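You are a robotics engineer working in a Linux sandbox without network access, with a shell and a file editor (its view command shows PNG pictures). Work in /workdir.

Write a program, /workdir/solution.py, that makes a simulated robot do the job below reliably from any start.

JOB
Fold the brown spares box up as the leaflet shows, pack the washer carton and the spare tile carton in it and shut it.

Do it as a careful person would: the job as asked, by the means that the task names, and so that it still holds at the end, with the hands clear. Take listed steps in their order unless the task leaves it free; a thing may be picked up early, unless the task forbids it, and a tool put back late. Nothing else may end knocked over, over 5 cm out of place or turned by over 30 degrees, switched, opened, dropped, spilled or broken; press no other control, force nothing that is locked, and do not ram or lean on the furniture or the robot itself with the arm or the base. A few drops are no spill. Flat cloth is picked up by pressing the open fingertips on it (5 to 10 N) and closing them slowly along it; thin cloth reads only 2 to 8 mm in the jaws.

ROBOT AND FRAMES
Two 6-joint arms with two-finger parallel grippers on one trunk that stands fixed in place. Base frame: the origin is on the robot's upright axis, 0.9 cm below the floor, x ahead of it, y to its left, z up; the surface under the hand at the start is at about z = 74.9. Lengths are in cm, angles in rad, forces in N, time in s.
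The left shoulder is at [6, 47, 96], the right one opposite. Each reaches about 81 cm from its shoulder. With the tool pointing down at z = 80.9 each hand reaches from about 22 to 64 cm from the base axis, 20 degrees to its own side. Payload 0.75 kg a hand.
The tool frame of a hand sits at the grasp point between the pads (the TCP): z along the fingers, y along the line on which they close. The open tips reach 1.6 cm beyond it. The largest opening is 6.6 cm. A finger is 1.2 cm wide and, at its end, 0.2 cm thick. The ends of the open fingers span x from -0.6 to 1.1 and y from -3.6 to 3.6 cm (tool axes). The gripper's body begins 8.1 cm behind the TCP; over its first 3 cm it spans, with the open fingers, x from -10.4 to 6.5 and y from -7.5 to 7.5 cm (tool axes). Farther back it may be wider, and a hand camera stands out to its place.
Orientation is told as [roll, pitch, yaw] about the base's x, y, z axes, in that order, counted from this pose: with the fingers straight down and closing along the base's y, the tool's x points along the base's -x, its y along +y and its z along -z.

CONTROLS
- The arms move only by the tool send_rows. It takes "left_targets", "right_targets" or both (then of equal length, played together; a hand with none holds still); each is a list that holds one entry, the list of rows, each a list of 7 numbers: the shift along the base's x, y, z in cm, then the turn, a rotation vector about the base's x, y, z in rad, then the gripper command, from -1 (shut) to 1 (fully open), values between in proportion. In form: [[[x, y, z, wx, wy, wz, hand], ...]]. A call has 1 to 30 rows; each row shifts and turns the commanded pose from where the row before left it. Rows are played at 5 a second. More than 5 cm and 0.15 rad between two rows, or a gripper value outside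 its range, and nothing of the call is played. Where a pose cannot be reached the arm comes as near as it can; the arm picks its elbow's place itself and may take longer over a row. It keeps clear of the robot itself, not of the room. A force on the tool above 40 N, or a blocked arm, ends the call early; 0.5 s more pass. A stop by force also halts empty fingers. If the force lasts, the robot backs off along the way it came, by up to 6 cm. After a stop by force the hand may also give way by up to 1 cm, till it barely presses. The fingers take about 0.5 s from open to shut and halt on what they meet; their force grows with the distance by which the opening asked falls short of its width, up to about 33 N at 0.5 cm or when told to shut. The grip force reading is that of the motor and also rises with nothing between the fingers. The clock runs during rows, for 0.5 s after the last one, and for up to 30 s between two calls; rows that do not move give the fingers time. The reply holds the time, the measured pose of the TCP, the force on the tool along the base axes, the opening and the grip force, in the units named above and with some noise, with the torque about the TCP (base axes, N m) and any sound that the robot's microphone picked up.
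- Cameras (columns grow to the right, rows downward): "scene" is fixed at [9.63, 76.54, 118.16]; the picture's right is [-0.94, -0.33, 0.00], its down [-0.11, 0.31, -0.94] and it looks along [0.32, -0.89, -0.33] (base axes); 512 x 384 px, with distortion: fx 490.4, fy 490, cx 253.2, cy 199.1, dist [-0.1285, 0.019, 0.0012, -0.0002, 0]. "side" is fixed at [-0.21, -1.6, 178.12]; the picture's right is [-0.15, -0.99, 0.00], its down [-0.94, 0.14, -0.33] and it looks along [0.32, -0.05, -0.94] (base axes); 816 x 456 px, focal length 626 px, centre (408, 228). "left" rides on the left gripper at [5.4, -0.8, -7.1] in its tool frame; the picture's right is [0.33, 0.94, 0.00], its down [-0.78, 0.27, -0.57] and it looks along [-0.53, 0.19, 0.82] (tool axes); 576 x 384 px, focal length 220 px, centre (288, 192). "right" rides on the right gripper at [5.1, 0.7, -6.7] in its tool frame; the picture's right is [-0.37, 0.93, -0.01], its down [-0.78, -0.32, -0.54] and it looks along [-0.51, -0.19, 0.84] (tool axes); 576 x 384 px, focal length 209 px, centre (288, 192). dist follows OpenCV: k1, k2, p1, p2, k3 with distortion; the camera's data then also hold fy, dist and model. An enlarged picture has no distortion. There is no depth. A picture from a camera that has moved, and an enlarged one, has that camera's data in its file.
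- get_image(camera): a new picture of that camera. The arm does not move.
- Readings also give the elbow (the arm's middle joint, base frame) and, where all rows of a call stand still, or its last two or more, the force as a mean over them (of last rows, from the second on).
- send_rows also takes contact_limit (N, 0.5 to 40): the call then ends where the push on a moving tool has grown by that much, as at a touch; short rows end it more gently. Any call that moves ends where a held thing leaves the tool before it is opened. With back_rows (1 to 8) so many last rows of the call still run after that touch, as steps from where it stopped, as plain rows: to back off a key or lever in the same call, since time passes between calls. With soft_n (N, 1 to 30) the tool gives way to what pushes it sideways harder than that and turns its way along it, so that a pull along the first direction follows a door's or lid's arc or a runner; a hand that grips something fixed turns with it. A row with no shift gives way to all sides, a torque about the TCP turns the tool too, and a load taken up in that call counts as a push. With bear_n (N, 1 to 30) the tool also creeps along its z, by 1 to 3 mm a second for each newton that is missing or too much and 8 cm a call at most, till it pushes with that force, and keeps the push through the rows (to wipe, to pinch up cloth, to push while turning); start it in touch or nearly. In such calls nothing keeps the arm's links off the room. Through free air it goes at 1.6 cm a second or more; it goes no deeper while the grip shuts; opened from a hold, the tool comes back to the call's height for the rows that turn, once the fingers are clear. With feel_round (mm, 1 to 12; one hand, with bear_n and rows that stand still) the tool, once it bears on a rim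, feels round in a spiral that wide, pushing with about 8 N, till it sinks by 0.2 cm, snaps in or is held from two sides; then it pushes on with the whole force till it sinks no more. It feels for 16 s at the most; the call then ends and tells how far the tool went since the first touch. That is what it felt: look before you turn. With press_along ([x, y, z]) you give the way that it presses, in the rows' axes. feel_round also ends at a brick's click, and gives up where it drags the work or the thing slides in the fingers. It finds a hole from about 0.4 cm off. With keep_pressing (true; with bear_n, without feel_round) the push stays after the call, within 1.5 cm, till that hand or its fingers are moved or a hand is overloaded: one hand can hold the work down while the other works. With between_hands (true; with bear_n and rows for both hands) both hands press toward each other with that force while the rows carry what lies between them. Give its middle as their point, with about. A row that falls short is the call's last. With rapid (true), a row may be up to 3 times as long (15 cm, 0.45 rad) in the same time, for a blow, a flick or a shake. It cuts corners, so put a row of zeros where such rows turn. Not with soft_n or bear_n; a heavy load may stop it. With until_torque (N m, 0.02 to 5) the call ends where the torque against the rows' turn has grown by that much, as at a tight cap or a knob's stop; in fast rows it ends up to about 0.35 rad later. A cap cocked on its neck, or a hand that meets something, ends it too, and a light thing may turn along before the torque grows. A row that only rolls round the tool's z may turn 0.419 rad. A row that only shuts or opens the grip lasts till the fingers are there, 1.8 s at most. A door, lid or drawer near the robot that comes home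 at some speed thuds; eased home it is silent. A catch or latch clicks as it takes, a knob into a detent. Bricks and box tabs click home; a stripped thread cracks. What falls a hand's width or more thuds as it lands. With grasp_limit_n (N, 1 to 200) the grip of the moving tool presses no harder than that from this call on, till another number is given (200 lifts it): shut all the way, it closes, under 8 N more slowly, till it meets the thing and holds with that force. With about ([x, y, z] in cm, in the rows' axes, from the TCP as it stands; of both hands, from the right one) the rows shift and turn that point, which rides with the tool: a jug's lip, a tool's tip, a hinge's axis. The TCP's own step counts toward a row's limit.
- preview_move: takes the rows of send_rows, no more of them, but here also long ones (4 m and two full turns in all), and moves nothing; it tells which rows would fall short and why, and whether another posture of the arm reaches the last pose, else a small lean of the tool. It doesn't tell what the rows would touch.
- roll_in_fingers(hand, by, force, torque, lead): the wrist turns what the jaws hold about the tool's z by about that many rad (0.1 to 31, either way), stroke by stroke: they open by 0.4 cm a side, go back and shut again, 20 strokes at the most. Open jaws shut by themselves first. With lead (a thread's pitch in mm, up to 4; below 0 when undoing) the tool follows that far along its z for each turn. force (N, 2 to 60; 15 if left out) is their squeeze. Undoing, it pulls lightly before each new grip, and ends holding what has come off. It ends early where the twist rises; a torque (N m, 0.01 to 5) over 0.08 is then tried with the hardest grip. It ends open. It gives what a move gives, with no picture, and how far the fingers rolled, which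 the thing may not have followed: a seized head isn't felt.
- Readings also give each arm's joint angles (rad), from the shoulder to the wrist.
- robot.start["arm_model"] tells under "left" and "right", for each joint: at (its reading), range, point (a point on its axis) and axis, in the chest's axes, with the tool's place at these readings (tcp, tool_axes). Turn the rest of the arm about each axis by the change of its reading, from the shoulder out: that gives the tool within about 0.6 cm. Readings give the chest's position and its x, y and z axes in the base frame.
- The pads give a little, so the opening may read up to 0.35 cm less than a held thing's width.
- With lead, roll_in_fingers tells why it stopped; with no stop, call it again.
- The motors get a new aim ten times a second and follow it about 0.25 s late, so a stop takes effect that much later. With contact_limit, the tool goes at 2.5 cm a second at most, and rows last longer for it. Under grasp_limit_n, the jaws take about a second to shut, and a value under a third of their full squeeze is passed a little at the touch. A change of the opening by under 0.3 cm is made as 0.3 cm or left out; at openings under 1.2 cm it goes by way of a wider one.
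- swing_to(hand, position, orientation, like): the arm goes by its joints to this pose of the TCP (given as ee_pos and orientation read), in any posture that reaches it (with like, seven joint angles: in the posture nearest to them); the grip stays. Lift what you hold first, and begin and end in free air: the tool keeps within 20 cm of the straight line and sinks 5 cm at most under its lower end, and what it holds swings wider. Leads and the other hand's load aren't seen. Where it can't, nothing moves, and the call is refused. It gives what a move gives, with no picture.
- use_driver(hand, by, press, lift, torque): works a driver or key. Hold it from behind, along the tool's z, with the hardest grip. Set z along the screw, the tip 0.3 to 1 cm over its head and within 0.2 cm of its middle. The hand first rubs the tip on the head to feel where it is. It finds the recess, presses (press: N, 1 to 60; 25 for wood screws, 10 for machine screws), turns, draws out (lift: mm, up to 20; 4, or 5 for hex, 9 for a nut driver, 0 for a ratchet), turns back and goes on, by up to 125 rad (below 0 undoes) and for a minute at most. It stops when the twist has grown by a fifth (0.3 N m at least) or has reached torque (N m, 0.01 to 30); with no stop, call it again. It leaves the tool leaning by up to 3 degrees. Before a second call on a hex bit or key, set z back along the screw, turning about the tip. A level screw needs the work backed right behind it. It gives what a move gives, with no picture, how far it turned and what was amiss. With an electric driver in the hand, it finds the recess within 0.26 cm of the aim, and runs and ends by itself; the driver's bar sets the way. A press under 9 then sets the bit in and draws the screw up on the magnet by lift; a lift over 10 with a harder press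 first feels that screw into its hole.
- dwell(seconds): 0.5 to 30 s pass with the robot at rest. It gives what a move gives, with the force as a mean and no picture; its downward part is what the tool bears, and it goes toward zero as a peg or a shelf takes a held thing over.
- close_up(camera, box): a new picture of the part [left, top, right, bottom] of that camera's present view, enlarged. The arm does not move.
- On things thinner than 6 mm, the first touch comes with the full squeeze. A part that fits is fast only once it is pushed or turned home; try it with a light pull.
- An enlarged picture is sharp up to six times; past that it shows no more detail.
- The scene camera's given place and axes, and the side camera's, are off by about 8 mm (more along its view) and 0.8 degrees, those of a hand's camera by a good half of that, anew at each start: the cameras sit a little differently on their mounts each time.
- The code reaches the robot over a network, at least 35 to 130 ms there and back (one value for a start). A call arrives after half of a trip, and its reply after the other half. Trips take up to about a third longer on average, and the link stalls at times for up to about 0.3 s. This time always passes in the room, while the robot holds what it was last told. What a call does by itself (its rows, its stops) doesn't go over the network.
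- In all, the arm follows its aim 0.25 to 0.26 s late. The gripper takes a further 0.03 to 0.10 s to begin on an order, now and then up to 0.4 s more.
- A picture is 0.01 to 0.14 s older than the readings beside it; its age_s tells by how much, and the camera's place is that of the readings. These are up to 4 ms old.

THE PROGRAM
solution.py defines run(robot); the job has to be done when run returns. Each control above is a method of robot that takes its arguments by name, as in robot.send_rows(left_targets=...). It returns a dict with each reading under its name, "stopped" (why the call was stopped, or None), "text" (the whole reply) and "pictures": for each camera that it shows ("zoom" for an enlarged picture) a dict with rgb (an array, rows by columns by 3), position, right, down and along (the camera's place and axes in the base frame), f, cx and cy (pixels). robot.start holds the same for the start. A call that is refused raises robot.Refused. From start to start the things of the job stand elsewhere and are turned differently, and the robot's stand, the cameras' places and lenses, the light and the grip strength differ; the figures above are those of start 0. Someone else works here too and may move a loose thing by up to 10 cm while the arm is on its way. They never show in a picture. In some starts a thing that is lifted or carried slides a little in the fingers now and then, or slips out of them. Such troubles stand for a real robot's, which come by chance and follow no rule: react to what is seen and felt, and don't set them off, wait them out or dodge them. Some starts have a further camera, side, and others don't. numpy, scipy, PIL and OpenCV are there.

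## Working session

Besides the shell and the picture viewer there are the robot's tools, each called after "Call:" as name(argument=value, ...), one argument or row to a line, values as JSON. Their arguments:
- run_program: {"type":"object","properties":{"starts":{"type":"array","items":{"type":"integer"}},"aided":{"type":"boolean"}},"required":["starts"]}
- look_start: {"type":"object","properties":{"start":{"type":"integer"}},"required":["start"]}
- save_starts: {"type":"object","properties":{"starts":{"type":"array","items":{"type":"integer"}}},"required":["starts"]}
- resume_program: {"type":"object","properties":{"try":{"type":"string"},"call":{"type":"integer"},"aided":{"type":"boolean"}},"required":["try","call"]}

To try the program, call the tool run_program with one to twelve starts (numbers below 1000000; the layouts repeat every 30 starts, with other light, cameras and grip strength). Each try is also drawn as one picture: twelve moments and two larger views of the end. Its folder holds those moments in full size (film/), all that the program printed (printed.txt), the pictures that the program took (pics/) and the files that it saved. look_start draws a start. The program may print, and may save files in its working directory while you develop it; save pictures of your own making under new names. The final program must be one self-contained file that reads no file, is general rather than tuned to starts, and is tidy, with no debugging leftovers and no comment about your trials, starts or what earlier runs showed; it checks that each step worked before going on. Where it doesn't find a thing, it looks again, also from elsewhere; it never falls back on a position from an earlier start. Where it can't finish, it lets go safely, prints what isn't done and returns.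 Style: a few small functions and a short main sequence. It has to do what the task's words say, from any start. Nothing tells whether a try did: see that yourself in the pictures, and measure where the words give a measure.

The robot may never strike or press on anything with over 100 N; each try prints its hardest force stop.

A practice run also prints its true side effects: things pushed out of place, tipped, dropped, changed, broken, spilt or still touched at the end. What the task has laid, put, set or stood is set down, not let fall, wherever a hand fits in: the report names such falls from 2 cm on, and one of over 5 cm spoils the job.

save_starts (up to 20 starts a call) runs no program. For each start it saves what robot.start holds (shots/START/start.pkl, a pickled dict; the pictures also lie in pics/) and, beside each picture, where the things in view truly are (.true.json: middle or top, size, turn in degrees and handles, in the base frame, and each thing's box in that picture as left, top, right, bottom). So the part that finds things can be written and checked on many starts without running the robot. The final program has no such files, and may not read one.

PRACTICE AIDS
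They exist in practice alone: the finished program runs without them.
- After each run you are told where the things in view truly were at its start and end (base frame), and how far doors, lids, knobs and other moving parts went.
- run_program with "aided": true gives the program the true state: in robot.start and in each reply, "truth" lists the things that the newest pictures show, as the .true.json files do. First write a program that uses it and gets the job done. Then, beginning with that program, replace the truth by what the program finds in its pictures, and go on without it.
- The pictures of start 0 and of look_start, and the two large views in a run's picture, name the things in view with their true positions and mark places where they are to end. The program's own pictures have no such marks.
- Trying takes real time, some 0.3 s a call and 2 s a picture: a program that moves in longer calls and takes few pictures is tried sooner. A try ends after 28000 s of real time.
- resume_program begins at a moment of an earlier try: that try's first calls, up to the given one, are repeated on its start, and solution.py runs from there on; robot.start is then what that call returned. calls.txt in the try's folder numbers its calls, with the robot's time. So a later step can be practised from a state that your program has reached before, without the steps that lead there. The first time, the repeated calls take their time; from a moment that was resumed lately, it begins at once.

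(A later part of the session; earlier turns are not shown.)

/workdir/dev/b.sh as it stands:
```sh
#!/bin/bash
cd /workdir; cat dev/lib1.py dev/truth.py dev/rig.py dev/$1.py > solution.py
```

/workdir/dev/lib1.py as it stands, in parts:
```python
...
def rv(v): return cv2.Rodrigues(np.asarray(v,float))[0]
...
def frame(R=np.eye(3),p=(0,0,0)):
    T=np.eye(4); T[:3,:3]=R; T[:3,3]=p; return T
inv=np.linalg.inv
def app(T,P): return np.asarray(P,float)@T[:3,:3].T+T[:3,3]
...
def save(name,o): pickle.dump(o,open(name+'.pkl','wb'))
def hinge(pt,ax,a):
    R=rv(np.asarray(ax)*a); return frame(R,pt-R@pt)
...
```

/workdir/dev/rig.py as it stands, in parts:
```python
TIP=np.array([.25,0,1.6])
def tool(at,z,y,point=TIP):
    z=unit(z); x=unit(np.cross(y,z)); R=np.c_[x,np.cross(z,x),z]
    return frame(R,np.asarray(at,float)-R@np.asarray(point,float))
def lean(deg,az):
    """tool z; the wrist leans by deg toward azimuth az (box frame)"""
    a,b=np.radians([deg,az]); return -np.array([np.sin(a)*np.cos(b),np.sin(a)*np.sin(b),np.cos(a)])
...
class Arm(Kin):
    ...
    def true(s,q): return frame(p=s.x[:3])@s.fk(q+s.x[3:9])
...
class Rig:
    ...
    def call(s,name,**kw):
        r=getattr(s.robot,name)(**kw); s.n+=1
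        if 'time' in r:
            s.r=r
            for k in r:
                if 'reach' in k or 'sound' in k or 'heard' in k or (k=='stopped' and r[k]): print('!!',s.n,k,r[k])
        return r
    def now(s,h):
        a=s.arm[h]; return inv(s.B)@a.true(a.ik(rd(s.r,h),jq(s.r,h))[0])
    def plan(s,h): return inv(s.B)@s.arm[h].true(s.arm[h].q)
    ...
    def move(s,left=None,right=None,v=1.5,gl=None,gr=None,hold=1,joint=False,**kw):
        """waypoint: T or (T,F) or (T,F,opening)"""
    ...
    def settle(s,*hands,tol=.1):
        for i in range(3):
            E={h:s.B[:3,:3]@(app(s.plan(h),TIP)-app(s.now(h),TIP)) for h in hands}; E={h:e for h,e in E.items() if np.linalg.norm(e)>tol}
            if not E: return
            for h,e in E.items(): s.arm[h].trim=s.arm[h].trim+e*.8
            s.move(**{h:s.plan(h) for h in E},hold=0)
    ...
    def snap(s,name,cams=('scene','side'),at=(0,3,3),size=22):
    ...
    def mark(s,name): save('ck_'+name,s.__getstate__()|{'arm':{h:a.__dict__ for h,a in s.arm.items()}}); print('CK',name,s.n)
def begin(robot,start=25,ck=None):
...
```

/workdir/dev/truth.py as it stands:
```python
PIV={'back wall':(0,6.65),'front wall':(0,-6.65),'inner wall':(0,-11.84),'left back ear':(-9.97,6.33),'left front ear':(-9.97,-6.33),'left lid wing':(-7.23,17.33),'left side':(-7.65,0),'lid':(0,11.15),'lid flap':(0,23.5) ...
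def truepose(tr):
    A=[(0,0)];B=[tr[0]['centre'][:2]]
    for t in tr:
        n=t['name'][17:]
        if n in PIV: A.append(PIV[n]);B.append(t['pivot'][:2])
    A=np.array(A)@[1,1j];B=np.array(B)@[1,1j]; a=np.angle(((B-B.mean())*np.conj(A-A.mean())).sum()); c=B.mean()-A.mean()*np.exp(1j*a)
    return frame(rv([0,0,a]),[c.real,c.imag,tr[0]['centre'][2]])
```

View /workdir/v/a.png

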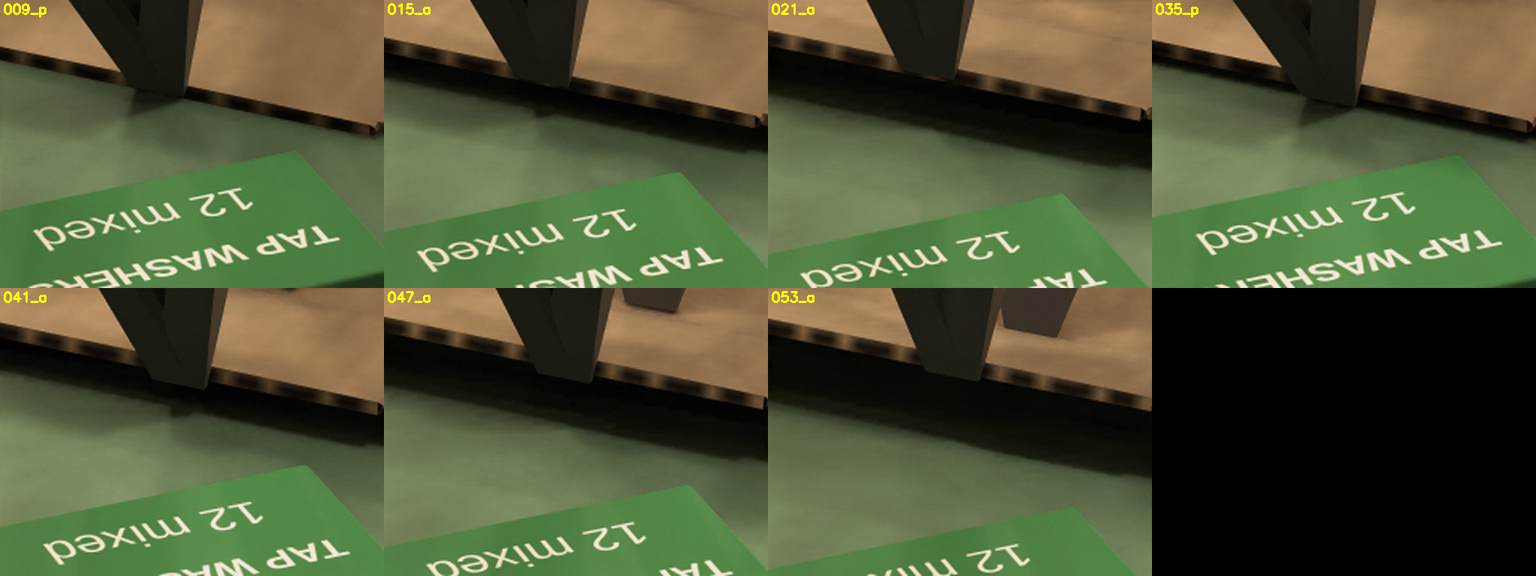

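```bash
cd /workdir && cat > dev/e8.py <<'E'
X,Y,Z=np.eye(3)
def run(robot):
    g=begin(robot,25)
    def L(a,z=0):
        return frame(p=[0,0,z])@hinge(np.array([-6.9,0,.25]),Y,np.radians(a))@tool([-9.55,-2,.18],lean(2.7,180),-X)
    LS=lambda:[t for t in g.r['truth'] if t['name'].endswith('left side')][0]['now']
    R=lambda x,z: tool([x,-1,z],lean(40,0),Y)
    g.move(L(0,5),R(14,10),joint=True,gl=5.8,gr=6)
    def reg(): b=g.r['truth'][0]; g.B=frame(rv([0,0,np.radians(b['yaw'])]),np.array(b['centre'])-[0,0,.15])
    for a,t in((11,20),(35,.5)):
        reg()
        g.move(L(0,.8)); g.settle('left'); g.move([L(0,0),(L(0,0),-16*Z)],v=.3)
        g.move(gl=0,grasp_limit_n=9,hold=3)
        g.move([(L(b),-16*Z) for b in range(1,a+1,2)]); o=[LS()]; g.call('dwell',seconds=t); o+=[LS()]
        g.move(L(a,.3)); g.move(L(a,.5),gl=5.8); g.move(L(0,2.5)); o+=[LS()]; g.call('dwell',seconds=10); o+=[LS()]; print(o)
    reg()
    def arc(a,r):
        c,s=np.cos(np.radians(a)),np.sin(np.radians(a))
        return tool([-7.65-r*c-.15*s,-2,.15+r*s-.15*c],lean(50,180),-X,[.25,3.35,1.6])
    g.move(frame(p=[0,0,4])@arc(2,5.5),R(5,3),joint=True,gl=6.6)
    g.move(arc(2,5.5),[R(5,.7),(R(5,.7),-16*Z)],v=.7); g.mark('ready')
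    g.move(arc(3,4.0)); g.snap('a',('scene','left'),at=(-10,-2,1),size=7)
    b0=10
    for a in(60,90,120,140):
        g.move([arc(b,3.7) for b in range(b0,a+1,10)],v=.7); o=[LS(),g.r['left_ft_force']]
        b0=max(10,a-70)
        g.move([arc(b,3.7) for b in range(a,b0-1,-10)],v=.8); o+=[LS()]
        g.call('dwell',seconds=10); o+=[LS()]
        g.move([arc(b,3.7) for b in range(b0,a+1,10)],v=.7); g.call('dwell',seconds=20); o+=[LS()]
        g.move([arc(b,3.7) for b in range(a,b0-1,-10)],v=.8); o+=[LS()]
        g.call('dwell',seconds=20); o+=[LS()]; print(a,o)
    g.snap('c')
E
dev/b.sh e8
```

```text
(no output)
```

Call:
run_program(
  starts=[25],
  aided=true,
)

```text
start 25: the program ran to its end; ended at 353 s after 62 calls; force stops 0; side effects: spares box is still touched; picture: runs/026_start25/film.png
truly, at the start (base frame, cm): brown spares box middle [33.1, -1.1, 73.2], turned -98.0 degrees; washer carton middle [30.9, 19.5, 74.0], turned 36.0 degrees; brown spares box inside top [33.2, -1.1, 73.3], turned -98.0 degrees; spare tile carton middle [42.1, 13.7, 74.0], turned 139.0 degrees; brown spares box right side middle [31.6, -10.9, 73.2], turned to -0.0 degrees (shut 90.0, open 0.0); brown spares box back wall middle [41.9, -2.4, 73.2], turned to -0.0 degrees (shut 90.0, open 0.0); brown spares box right back ear middle [40.4, -12.1, 73.2], turned to 0.0 degrees (shut 90.0, open 0.0); brown spares box front wall middle [24.2, 0.3, 73.2], turned to -0.0 degrees (shut 90.0, open 0.0); brown spares box right front ear middle [22.5, -9.5, 73.2], turned to -0.0 degrees (shut 90.0, open 0.0); brown spares box wall top middle [21.7, 0.6, 73.2], turned to -0.0 degrees (shut 90.0, open 0.0); brown spares box left side middle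 [34.5, 8.8, 73.2], turned to -0.0 degrees (shut 90.0, open 0.0); brown spares box left back ear middle [43.3, 7.4, 73.2], turned to 0.0 degrees (shut 90.0, open 0.0); brown spares box lid middle [50.2, -3.6, 73.2], turned to -0.0 degrees (shut 90.0, open 0.0); brown spares box right lid wing middle [49.2, -12.4, 73.2], turned to 0.0 degrees (shut 90.0, open 0.0); brown spares box inner wall middle [19.2, 1.0, 73.2], turned to 0.0 degrees (shut 90.0, open 0.0); leaflet middle [62.8, 29.7, 86.3], turned -92.0 degrees
truly, at the end (base frame, cm): brown spares box middle [32.4, -0.3, 73.2], turned -101.0 degrees; washer carton middle [30.9, 19.5, 74.0], turned 36.0 degrees; brown spares box inside top [32.6, -0.4, 73.3], turned -101.0 degrees; spare tile carton middle [42.2, 13.9, 74.0], turned 140.0 degrees; brown spares box right side middle [30.5, -10.1, 73.2], turned to 1.3 degrees (shut 90.0, open 0.0); brown spares box left side middle [34.1, 7.7, 75.4], turned to 75.1 degrees (shut 90.0, open 0.0); brown spares box left front ear middle [25.1, 9.5, 75.3], turned to 0.0 degrees (shut 90.0, open 0.0); brown spares box right front ear middle [21.5, -8.2, 73.2], turned to 0.0 degrees (shut 90.0, open 0.0); brown spares box front wall middle [23.7, 1.4, 73.2], turned to 0.1 degrees (shut 90.0, open 0.0); brown spares box right back ear middle [39.2, -11.8, 73.2], turned to 0.0 degrees (shut 90.0, open 0.0); brown spares box back wall middle [41.2, -2.1, 73.2], turned to 0.0 degrees (shut 90.0, open 0.0); brown spares box left back ear middle [42.7, 6.0, 75.3], turned to 0.5 degrees (shut 90.0, open 0.0); brown spares box wall top middle [21.2, 1.9, 73.2], turned to -0.0 degrees (shut 90.0, open 0.0); brown spares box inner wall middle [18.6, 2.4, 73.2], turned to -0.0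 degrees (shut 90.0, open 0.0); brown spares box right lid wing middle [48.0, -12.5, 73.2], turned to 0.0 degrees (shut 90.0, open 0.0); brown spares box lid middle [49.4, -3.7, 73.2], turned to -0.0 degrees (shut 90.0, open 0.0)
truly, parts that move: brown spares box right side turns from 90 (shut) to 0 (open) degrees: -0 at the start, -0 to 1.4 on the way, 1.3 at the end; brown spares box back wall turns from 90 (shut) to 0 (open) degrees: -0 at the start, -0 to 0.4 on the way, 0 at the end; brown spares box right back ear turns from 90 (shut) to 0 (open) degrees: 0 at the start, 0 to 0 on the way, 0 at the end; brown spares box front wall turns from 90 (shut) to 0 (open) degrees: -0 at the start, -0 to 0.1 on the way, 0.1 at the end; brown spares box right front ear turns from 90 (shut) to 0 (open) degrees: -0 at the start, -0 to -0 on the way, 0 at the end; brown spares box wall top turns from 90 (shut) to 0 (open) degrees: -0 at the start, -0 to -0 on the way, -0 at the end; brown spares box left side turns from 90 (shut) to 0 (open) degrees: -0 at the start, -0.3 to 129.1 on the way, 75.1 at the end; brown spares box left back ear turns from 90 (shut) to 0 (open) degrees: 0 at the start, 0 to 0.9 on the way, 0.5 at the end
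[14.4, 14.3, -0.3, -0.3]
[9.0, 9.0, 9.0, 9.0]
CK ready 29
60 [42.0, [-0.5, 4.9, -4.8], 18.3, 18.3, 48.7, 26.6, 26.5]
90 [76.3, [-1.5, 6.0, 1.3], 37.1, 37.1, 81.8, 47.1, 47.0]
120 [106.3, [-1.2, 5.3, 3.1], 53.6, 53.6, 106.0, 62.0, 62.0]
140 [129.1, [-1.3, 3.8, 3.9], 69.3, 69.3, 127.7, 75.1, 75.1]
```

```bash
cd /workdir && cat > dev/lay2.py <<'E'
import pickle,json,glob,numpy as np,cv2,sys
from PIL import Image
np.set_printoptions(suppress=True,precision=0,linewidth=200)
k=9; im=np.full((70*k,130*k,3),255,np.uint8); px=lambda p:(int((55-p[1])*k),int((80-p[0])*k))
for x in range(10,80,10): cv2.line(im,px((x,55)),px((x,-75)),(220,)*3); cv2.putText(im,str(x),px((x,55)),0,.4,(0,0,0))
for y in range(-70,55,10): cv2.line(im,px((10,y)),px((80,y)),(220,)*3); cv2.putText(im,str(y),px((11,y)),0,.4,(0,0,0))
L={}
for s in range(30):
    d=pickle.load(open(f'shots/{s}/start.pkl','rb')); T={}
    for f in glob.glob(f'shots/{s}/pics/*.true.json')+glob.glob(f'shots/{s+30}/pics/*.true.json'):
        for t in json.load(open(f))['things']: T[t['name']+(str(t['centre'][1]>-25) if 'leaf' in t['name'] else '')]=t
    z=T['brown spares box']['centre'][2]; c=d['pictures']['side']
    ys,xs=np.meshgrid(np.arange(-40,35,.5),np.arange(10,45,.25))
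    P=np.stack([xs,ys,xs*0+z],-1)-c['position']; w=P@c['along']
    a=cv2.remap(c['rgb'],(c['cx']+c['f']*(P@c['right'])/w).astype('f4'),(c['cy']+c['f']*(P@c['down'])/w).astype('f4'),1).astype(float)
    m=cv2.morphologyEx(((a[...,1]-a[...,0])/(a[...,1]+a[...,0]+10)>.07).astype('u1'),cv2.MORPH_OPEN,np.ones((5,5)))>0
    H=cv2.convexHull(np.c_[xs[m],ys[m]].astype('f4'))[:,0]
    for p,q in zip(H,np.roll(H,1,0)):
        if abs(p[1]-q[1])>8 and p[0]<40: cv2.line(im,px(p),px(q),(0,160,0))
    L[s]=T
    for n,t in T.items():
        if 'spares' in n or 'centre' not in t: continue
        e=np.exp(1j*np.radians(t['yaw'])); Q=[complex(*t['centre'][:2])+e*complex(a*t['size'][0]/2,b*t['size'][1]/2) for a,b in((1,1),(1,-1),(-1,-1),(-1,1))]
        col=(255,0,0) if 'leaf' in n else (200,200,200) if 'carton' in n else (0,0,255) if t['size'][2]>4 else (200,160,0)
        cv2.polylines(im,[np.array([px((q.real,q.imag)) for q in Q])],True,col)
        if 'leaf' in n: q=min(Q,key=lambda q:abs(q-35+15j)); cv2.putText(im,str(s),px((q.real,q.imag)),0,.4,(0,0,0))
    cv2.putText(im,str(s),px(T['brown spares box']['centre']),0,.45,(150,60,0))
pickle.dump(L,open('dev/layouts.pkl','wb'))
Image.fromarray(im).save('v/lay.png')
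print({n:t.get('size') for T in L.values() for n,t in T.items() if 'spares' not in n})
print(L[25]['brown spares box lid flap'] if 'brown spares box lid flap' in L[25] else [T for T in L.values() if 'brown spares box lid flap' in T][0]['brown spares box lid flap'])
E
python3 dev/lay2.py
```

```text
Traceback (most recent call last):
  File "/workdir/dev/lay2.py", line 17, in <module>
    H=cv2.convexHull(np.c_[xs[m],ys[m]].astype('f4'))[:,0]
      ~~~~~~~~~~~~~~~~~~~~~~~~~~~~~~~~~~~~~~~~~~~~~~~^^^^^
TypeError: 'NoneType' object is not subscriptable
```

View /workdir/v/lay.png

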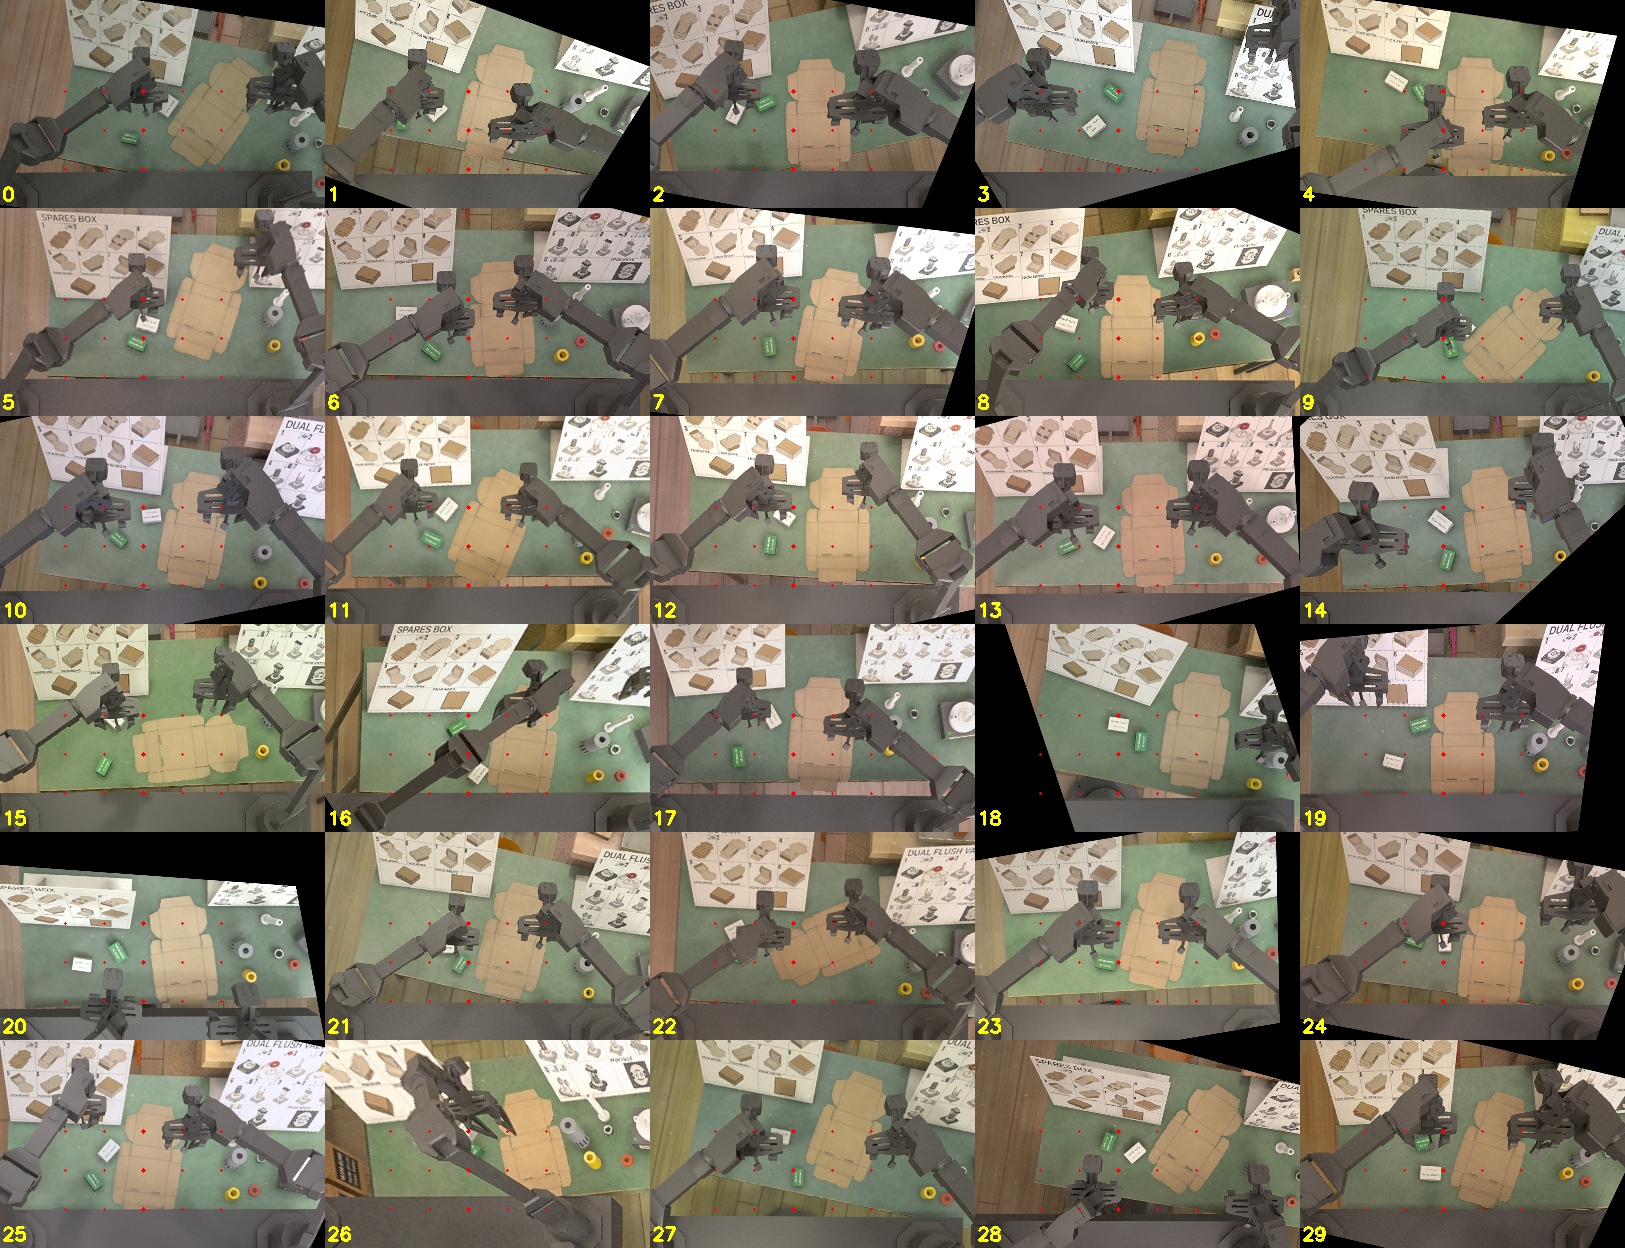

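```bash
cd /workdir && python3 - <<'E'
s=open('dev/lay2.py').read()
s=s.replace("m=cv2.morphologyEx(((a[...,1]-a[...,0])/(a[...,1]+a[...,0]+10)>.07)","ch=(a[...,1]-a[...,0])/(a[...,1]+a[...,0]+10); m=cv2.morphologyEx((cv2.blur(ch,(3,3))>np.percentile(ch,90)-.04)")
open('dev/lay2.py','w').write(s)
E
python3 dev/lay2.py
```

```text
{'washer carton': [6.9, 4.2, 2.0], 'spare tile carton': [7.7, 4.9, 2.0], 'valve housing': [5.2, 5.2, 6.2], 'plunger tube': [3.7, 3.7, 8.0], 'yellow float': [3.9, 3.9, 3.0], 'leafletFalse': [42.0, 19.3, 26.5], 'ring weight': [3.4, 3.4, 1.2], 'leafletTrue': [42.0, 19.3, 26.5]}
{'name': 'brown spares box lid flap', 'centre': [58.3, -40.5, 75.1], 'handles': [[59.2, -41.1, 75.1]], 'moves': 'turns', 'axis': [-0.58, -0.81, 0.0], 'pivot': [56.8, -39.4, 75.1], 'now': 0.0, 'shut_open': [90.0, 0.0]}
```

View /workdir/v/lay.png

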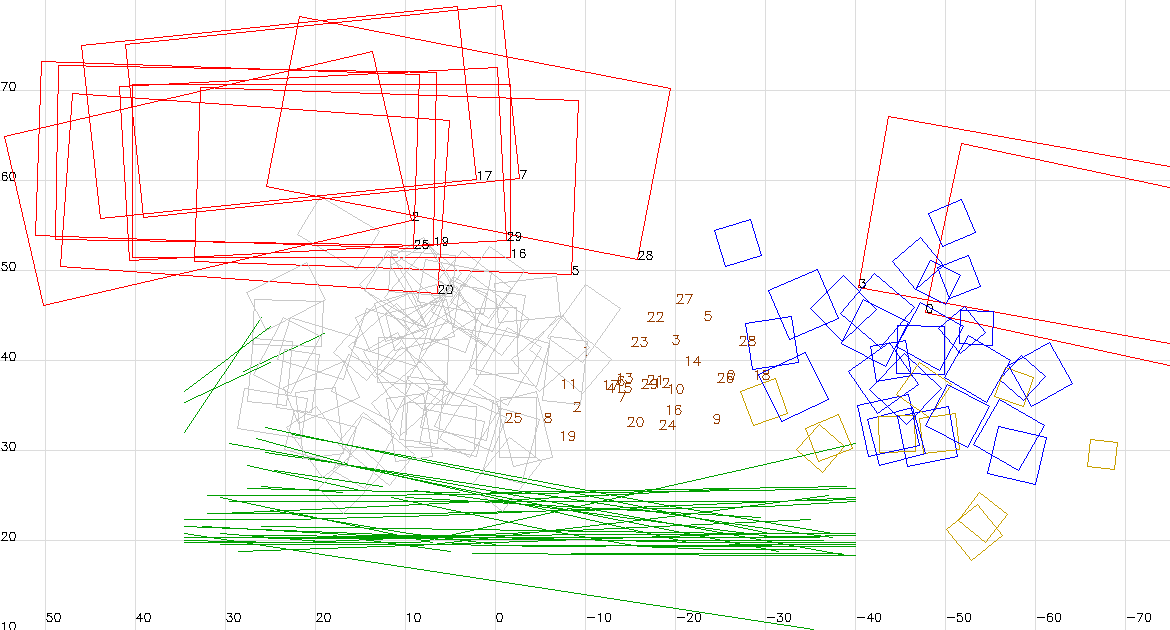

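```bash
cd /workdir && cat >> dev/rig.py <<'E'
X,Y,Z=np.eye(3)
def thing(g,n): return ([t for t in g.r['truth'] if t['name'].endswith(n)]+[{'now':np.nan}])[0]
def truebox(g):
    b=thing(g,'brown spares box'); return frame(rv([0,0,np.radians(b['yaw'])]),[*b['centre'][:2],g.B[2,3]])
def planar(g,x,y,yaw): return frame(rv([0,0,np.radians(yaw)]),[x,y,g.B[2,3]])
E
cat > dev/e9.py <<'E'
def carry(g,name,to):
    t=thing(g,name); yaw=(t['yaw']+120)%180-120
    g.B=planar(g,*t['centre'][:2],yaw); T=lambda z: tool([0,0,z],-Z,Y)
    g.move(T(6),joint=True,gl=6.6); g.move(T(.5)); g.move(gl=0,grasp_limit_n=6,hold=4); print(g.r['left_opening'],g.r['left_gripper_force'],t['size'])
    g.move(T(4)); g.B=planar(g,*to,0); g.move([T(4),T(.55)],v=2); g.move(gl=6.6,hold=3); g.move(T(8),v=2)
def run(robot):
    g=begin(robot,25); print(g.arm['left'].rng.T,g.arm['left'].pt,g.arm['left'].T0[:3,3])
    carry(g,'washer carton',(33,30)); carry(g,'tile carton',(42,30))
    def drag(at,jaws,dx,dy,da,P=14):
        g.B=truebox(g); b=thing(g,'brown spares box'); T=lambda z: tool([*at,z],-Z,jaws)
        g.move(right=T(4),joint=True,gr=6.6); g.move(right=[T(.35),(T(.35),-P*Z)])
        g.move(right=[(inv(g.B)@planar(g,b['centre'][0]+dx*a,b['centre'][1]+dy*a,b['yaw']+da*a)@T(.35),-P*Z) for a in np.linspace(0,1,6)[1:]],v=1)
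        c=thing(g,'brown spares box'); print(at,dx,dy,da,'->',np.array(c['centre'])-b['centre'],c['yaw']-b['yaw'],g.r['right_ft_force'])
        g.move(right=frame(p=[0,0,3])@g.plan('right'))
    drag((4,0),-Y,0,0,-15)
    drag((10,0),-Y,0,0,-15)
    drag((2,9),X*-1,0,0,-15)
    drag((0,17),X*-1,0,0,-15)
    drag((3,3),X*-1,0,4,-15)
E
dev/b.sh e9
```

```text
(no output)
```

Call:
run_program(
  starts=[25],
  aided=true,
)

```text
start 25: the program ran to its end; ended at 87 s after 35 calls; force stops 0; side effects: none; picture: runs/027_start25/film.png
truly, at the start (base frame, cm): brown spares box middle [33.1, -1.1, 73.2], turned -98.0 degrees; washer carton middle [30.9, 19.5, 74.0], turned 36.0 degrees; brown spares box inside top [33.2, -1.1, 73.3], turned -98.0 degrees; spare tile carton middle [42.1, 13.7, 74.0], turned 139.0 degrees; brown spares box right side middle [31.6, -10.9, 73.2], turned to -0.0 degrees (shut 90.0, open 0.0); brown spares box back wall middle [41.9, -2.4, 73.2], turned to -0.0 degrees (shut 90.0, open 0.0); brown spares box right back ear middle [40.4, -12.1, 73.2], turned to 0.0 degrees (shut 90.0, open 0.0); brown spares box front wall middle [24.2, 0.3, 73.2], turned to -0.0 degrees (shut 90.0, open 0.0); brown spares box right front ear middle [22.5, -9.5, 73.2], turned to -0.0 degrees (shut 90.0, open 0.0); brown spares box wall top middle [21.7, 0.6, 73.2], turned to -0.0 degrees (shut 90.0, open 0.0); brown spares box left side middle [34.5, 8.8, 73.2], turned to -0.0 degrees (shut 90.0, open 0.0); brown spares box left back ear middle [43.3, 7.4, 73.2], turned to 0.0 degrees (shut 90.0, open 0.0); brown spares box lid middle [50.2, -3.6, 73.2], turned to -0.0 degrees (shut 90.0, open 0.0); brown spares box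 right lid wing middle [49.2, -12.4, 73.2], turned to 0.0 degrees (shut 90.0, open 0.0); brown spares box inner wall middle [19.2, 1.0, 73.2], turned to 0.0 degrees (shut 90.0, open 0.0); leaflet middle [62.8, 29.7, 86.3], turned -92.0 degrees
truly, at the end (base frame, cm): brown spares box middle [30.3, -0.3, 73.2], turned -120.0 degrees; washer carton middle [32.9, 30.0, 74.0], turned 0.0 degrees; brown spares box inside top [30.4, -0.4, 73.3], turned -120.0 degrees; spare tile carton middle [42.0, 30.3, 74.0], turned -180.0 degrees; brown spares box right side middle [25.3, -8.9, 73.2], turned to 0.1 degrees (shut 90.0, open 0.0); brown spares box back wall middle [38.0, -4.8, 73.2], turned to 0.0 degrees (shut 90.0, open 0.0); brown spares box front wall middle [22.5, 4.1, 73.2], turned to 0.1 degrees (shut 90.0, open 0.0); brown spares box right back ear middle [33.0, -13.3, 73.2], turned to 0.1 degrees (shut 90.0, open 0.0); brown spares box right front ear middle [17.4, -4.3, 73.2], turned to 0.0 degrees (shut 90.0, open 0.0); brown spares box left side middle [35.2, 8.3, 73.2], turned to 0.1 degrees (shut 90.0, open 0.0); brown spares box wall top middle [20.3, 5.4, 73.2], turned to 0.0 degrees (shut 90.0, open 0.0); brown spares box left back ear middle [42.9, 3.8, 73.2], turned to 0.0 degrees (shut 90.0, open 0.0); brown spares box inner wall middle [18.1, 6.7, 73.2], turned to -0.0 degrees (shut 90.0, open 0.0); brown spares box left front ear middle [27.2, 12.8, 73.2], turned to 0.0 degrees (shut 90.0, open 0.0); brown spares box lid middle [45.3, -9.0, 73.2], turned to -0.0 degrees (shut 90.0, open 0.0); brown spares box right lid wing middle [41.1, -16.8, 73.2], turned to 0.1 degrees (shut 90.0, open 0.0)
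truly, parts that move: brown spares box right side turns from 90 (shut) to 0 (open) degrees: -0 at the start, -0 to 0.1 on the way, 0.1 at the end; brown spares box back wall turns from 90 (shut) to 0 (open) degrees: -0 at the start, -0 to -0 on the way, 0 at the end; brown spares box right back ear turns from 90 (shut) to 0 (open) degrees: 0 at the start, 0 to 0.1 on the way, 0.1 at the end; brown spares box front wall turns from 90 (shut) to 0 (open) degrees: -0 at the start, -0 to 0.1 on the way, 0.1 at the end; brown spares box right front ear turns from 90 (shut) to 0 (open) degrees: -0 at the start, -0 to -0 on the way, 0 at the end; brown spares box wall top turns from 90 (shut) to 0 (open) degrees: -0 at the start, -0 to -0 on the way, 0 at the end; brown spares box left side turns from 90 (shut) to 0 (open) degrees: -0 at the start, -0 to 0.1 on the way, 0.1 at the end; brown spares box left back ear turns from 90 (shut) to 0 (open) degrees: 0 at the start, 0 to 0 on the way, 0 at the end
[[-3.05 -1.82  0.03 -3.05 -1.83 -3.05]
 [ 3.05  1.22  3.11  3.05  2.2   3.05]] [[  6.    47.    91.2 ]
 [  6.    47.    96.  ]
 [ 14.56  41.61 124.86]
 [ 31.3   31.06 121.92]
 [ 39.67  25.79 120.45]
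 [ 39.48  25.92 109.98]] [ 39.32  26.04 100.48]
4.0 7.5 [6.8, 4.1, 1.9]
4.73 7.2 [7.4, 4.8, 1.9]
(4, 0) 0 0 -15 -> [0.  0.1 0. ] -1.0 [2.9, -1.7, 9.5]
(10, 0) 0 0 -15 -> [-0.6  0.5  0. ] -4.0 [4.0, -0.4, 7.6]
(2, 9) 0 0 -15 -> [-0.7 -0.6  0. ] -6.0 [5.1, 5.6, 8.8]
(0, 17) 0 0 -15 -> [-1.4 -1.3  0. ] -7.0 [5.0, 5.2, 8.2]
(3, 3) 0 4 -15 -> [0.7 2.3 0. ] -2.0 [-0.7, -9.0, 16.4]
```

```bash
cd /workdir && cat > dev/e9.py <<'E'
def run(robot):
    g=begin(robot,25)
    def pinch(h,s,y,xin,xout,tilt,G,P,steps):
        n=('left' if s<0 else 'right')+' side'; w=xout-xin; k='g'+h[0]; g.B=truebox(g) if g.n else g.B
        L=lambda a,z=0: frame(p=[0,0,z])@hinge(np.array([s*(xin+.25),0,.2]),-s*Y,np.radians(a))@tool([s*(xin+xout)/2,y,.18],lean(tilt,90-90*s),-X)
        g.move(**{h:L(0,5),k:w},joint=True); g.move(**{h:L(0,.8)}); g.settle(h); g.move(**{h:[L(0),(L(0),-P*Z)]},v=.3)
        g.move(**{k:w-1.8},grasp_limit_n=G,hold=4); st=lambda:(thing(g,n)['now'],g.r[h+'_opening'],g.r[h+'_gripper_force']); o=[app(g.now(h),TIP),st()]; b=0
        for a in steps:
            g.move(**{h:[(L(c),-P*Z) for c in range(b+4,a+1,4)]}); b=a; o.append(st())
        g.snap('a',('scene',h),at=(s*10,y,1),size=7)
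        g.call('dwell',seconds=8); o.append(st())
        g.move(**{h:L(a,.2)}); g.move(**{h:L(a,.7),k:g.r[h+'_opening']+.5}); g.move(**{h:L(a,3)}); g.move(**{h:frame(p=[s*8,0,0])@L(-10,6)}); print(h,o,st(),thing(g,'brown spares box')['centre'])
    g.move(right=tool([18,0,10],lean(20,0),-X),joint=True)
    pinch('left',-1,-2,6.7,12.45,2.4,4,16,(12,28))
    pinch('right',1,8.2,7.5,12.35,1.5,10,9,(12,28,44))
E
dev/b.sh e9
```

```text
(no output)
```

Call:
run_program(
  starts=[25],
  aided=true,
)

```text
start 25: the program crashed; ended at 68 s after 29 calls; force stops 0; side effects: spares box back is still touched; picture: runs/028_start25/film.png
truly, at the start (base frame, cm): brown spares box middle [33.1, -1.1, 73.2], turned -98.0 degrees; washer carton middle [30.9, 19.5, 74.0], turned 36.0 degrees; brown spares box inside top [33.2, -1.1, 73.3], turned -98.0 degrees; spare tile carton middle [42.1, 13.7, 74.0], turned 139.0 degrees; brown spares box right side middle [31.6, -10.9, 73.2], turned to -0.0 degrees (shut 90.0, open 0.0); brown spares box back wall middle [41.9, -2.4, 73.2], turned to -0.0 degrees (shut 90.0, open 0.0); brown spares box right back ear middle [40.4, -12.1, 73.2], turned to 0.0 degrees (shut 90.0, open 0.0); brown spares box front wall middle [24.2, 0.3, 73.2], turned to -0.0 degrees (shut 90.0, open 0.0); brown spares box right front ear middle [22.5, -9.5, 73.2], turned to -0.0 degrees (shut 90.0, open 0.0); brown spares box wall top middle [21.7, 0.6, 73.2], turned to -0.0 degrees (shut 90.0, open 0.0); brown spares box left side middle [34.5, 8.8, 73.2], turned to -0.0 degrees (shut 90.0, open 0.0); brown spares box left back ear middle [43.3, 7.4, 73.2], turned to 0.0 degrees (shut 90.0, open 0.0); brown spares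 box lid middle [50.2, -3.6, 73.2], turned to -0.0 degrees (shut 90.0, open 0.0); brown spares box right lid wing middle [49.2, -12.4, 73.2], turned to 0.0 degrees (shut 90.0, open 0.0); brown spares box inner wall middle [19.2, 1.0, 73.2], turned to 0.0 degrees (shut 90.0, open 0.0); leaflet middle [62.8, 29.7, 86.3], turned -92.0 degrees
truly, at the end (base frame, cm): brown spares box middle [32.9, -1.1, 73.2], turned -100.0 degrees; washer carton middle [30.9, 19.5, 74.0], turned 36.0 degrees; brown spares box inside top [33.1, -1.2, 73.3], turned -100.0 degrees; spare tile carton middle [42.1, 13.9, 74.0], turned 140.0 degrees; brown spares box right back ear middle [40.0, -12.4, 73.2], turned to 0.0 degrees (shut 90.0, open 0.0); brown spares box back wall middle [41.7, -2.6, 73.2], turned to -0.0 degrees (shut 90.0, open 0.0); brown spares box right side middle [31.3, -10.9, 73.2], turned to 0.0 degrees (shut 90.0, open 0.0); brown spares box right lid wing middle [48.8, -12.9, 73.2], turned to 0.0 degrees (shut 90.0, open 0.0); brown spares box left side middle [34.6, 8.6, 73.2], turned to 0.0 degrees (shut 90.0, open 0.0); brown spares box lid middle [50.0, -4.1, 73.2], turned to 0.0 degrees (shut 90.0, open 0.0); brown spares box left front ear middle [25.6, 10.2, 73.2], turned to 0.0 degrees (shut 90.0, open 0.0); brown spares box left back ear middle [43.3, 7.1, 73.2], turned to 0.3 degrees (shut 90.0, open 0.0); brown spares box right front ear middle [22.2, -9.3, 73.2], turned to 0.0 degrees (shut 90.0, open 0.0); brown spares box lid flap middle [57.8, -5.4, 73.2], turned to 0.0 degrees (shut 90.0, open 0.0); brown spares box front wall middle [24.1, 0.4, 73.2], turned to 0.0 degrees (shut 90.0, open 0.0); brown spares box left lid wing middle [51.8, 4.6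, 73.2], turned to 0.0 degrees (shut 90.0, open 0.0)
truly, parts that move: brown spares box right side turns from 90 (shut) to 0 (open) degrees: -0 at the start, -0 to -0 on the way, 0 at the end; brown spares box back wall turns from 90 (shut) to 0 (open) degrees: -0 at the start, -0 to -0 on the way, -0 at the end; brown spares box right back ear turns from 90 (shut) to 0 (open) degrees: 0 at the start, 0 to 0 on the way, 0 at the end; brown spares box front wall turns from 90 (shut) to 0 (open) degrees: -0 at the start, -0 to -0 on the way, 0 at the end; brown spares box right front ear turns from 90 (shut) to 0 (open) degrees: -0 at the start, -0 to -0 on the way, 0 at the end; brown spares box wall top turns from 90 (shut) to 0 (open) degrees: -0 at the start, -0 to -0 on the way, -0 at the end; brown spares box left side turns from 90 (shut) to 0 (open) degrees: -0 at the start, -0 to -0 on the way, 0 at the end; brown spares box left back ear turns from 90 (shut) to 0 (open) degrees: 0 at the start, 0 to 0.3 on the way, 0.3 at the end
left [array([-9.44, -1.89,  0.07]), (0.0, 5.61, 3.6), (0.0, 4.09, 0.3), (0.0, 4.03, 0.2), (0.0, 4.0, 0.0)] (0.0, 4.53, 0.0) [33.0, -0.7, 73.2]
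IK right 4.2 [ 0.93  1.2   0.52 -0.3   1.9   1.08]
IK right 10.6 [ 0.94  1.2   0.52 -0.33  1.96  1.08]
IK right 17.22 [ 0.95  1.2   0.07 -0.47  2.18  0.9 ]
Traceback (most recent call last):
  File "solution.py", line 188, in run
    pinch('right',1,8.2,7.5,12.35,1.5,10,9,(12,28,44))
    ~~~~~^^^^^^^^^^^^^^^^^^^^^^^^^^^^^^^^^^^^^^^^^^^^^
  File "solution.py", line 182, in pinch
    g.move(**{h:[(L(c),-P*Z) for c in range(b+4,a+1,4)]}); b=a; o.append(st())
    ~~~~~~^^^^^^^^^^^^^^^^^^^^^^^^^^^^^^^^^^^^^^^^^^^^^^^
  File "solution.py", line 124, in move
    s.send({h:Q[h][1:]+[Q[h][-1]]*hold for h in Q},**kw)
    ~~~~~~^^^^^^^^^^^^^^^^^^^^^^^^^^^^^^^^^^^^^^^^^^^^^^
  File "solution.py", line 93, in send
    r=s.call('send_rows',**{h+'_targets':[[s.arm[h].row(*q) for q in Q[h][i:i+30]]] for h in Q},**kw)
  File "solution.py", line 81, in call
    r=getattr(s.robot,name)(**kw); s.n+=1
Refused: row 4 steps farther than a row can; nothing moved
```

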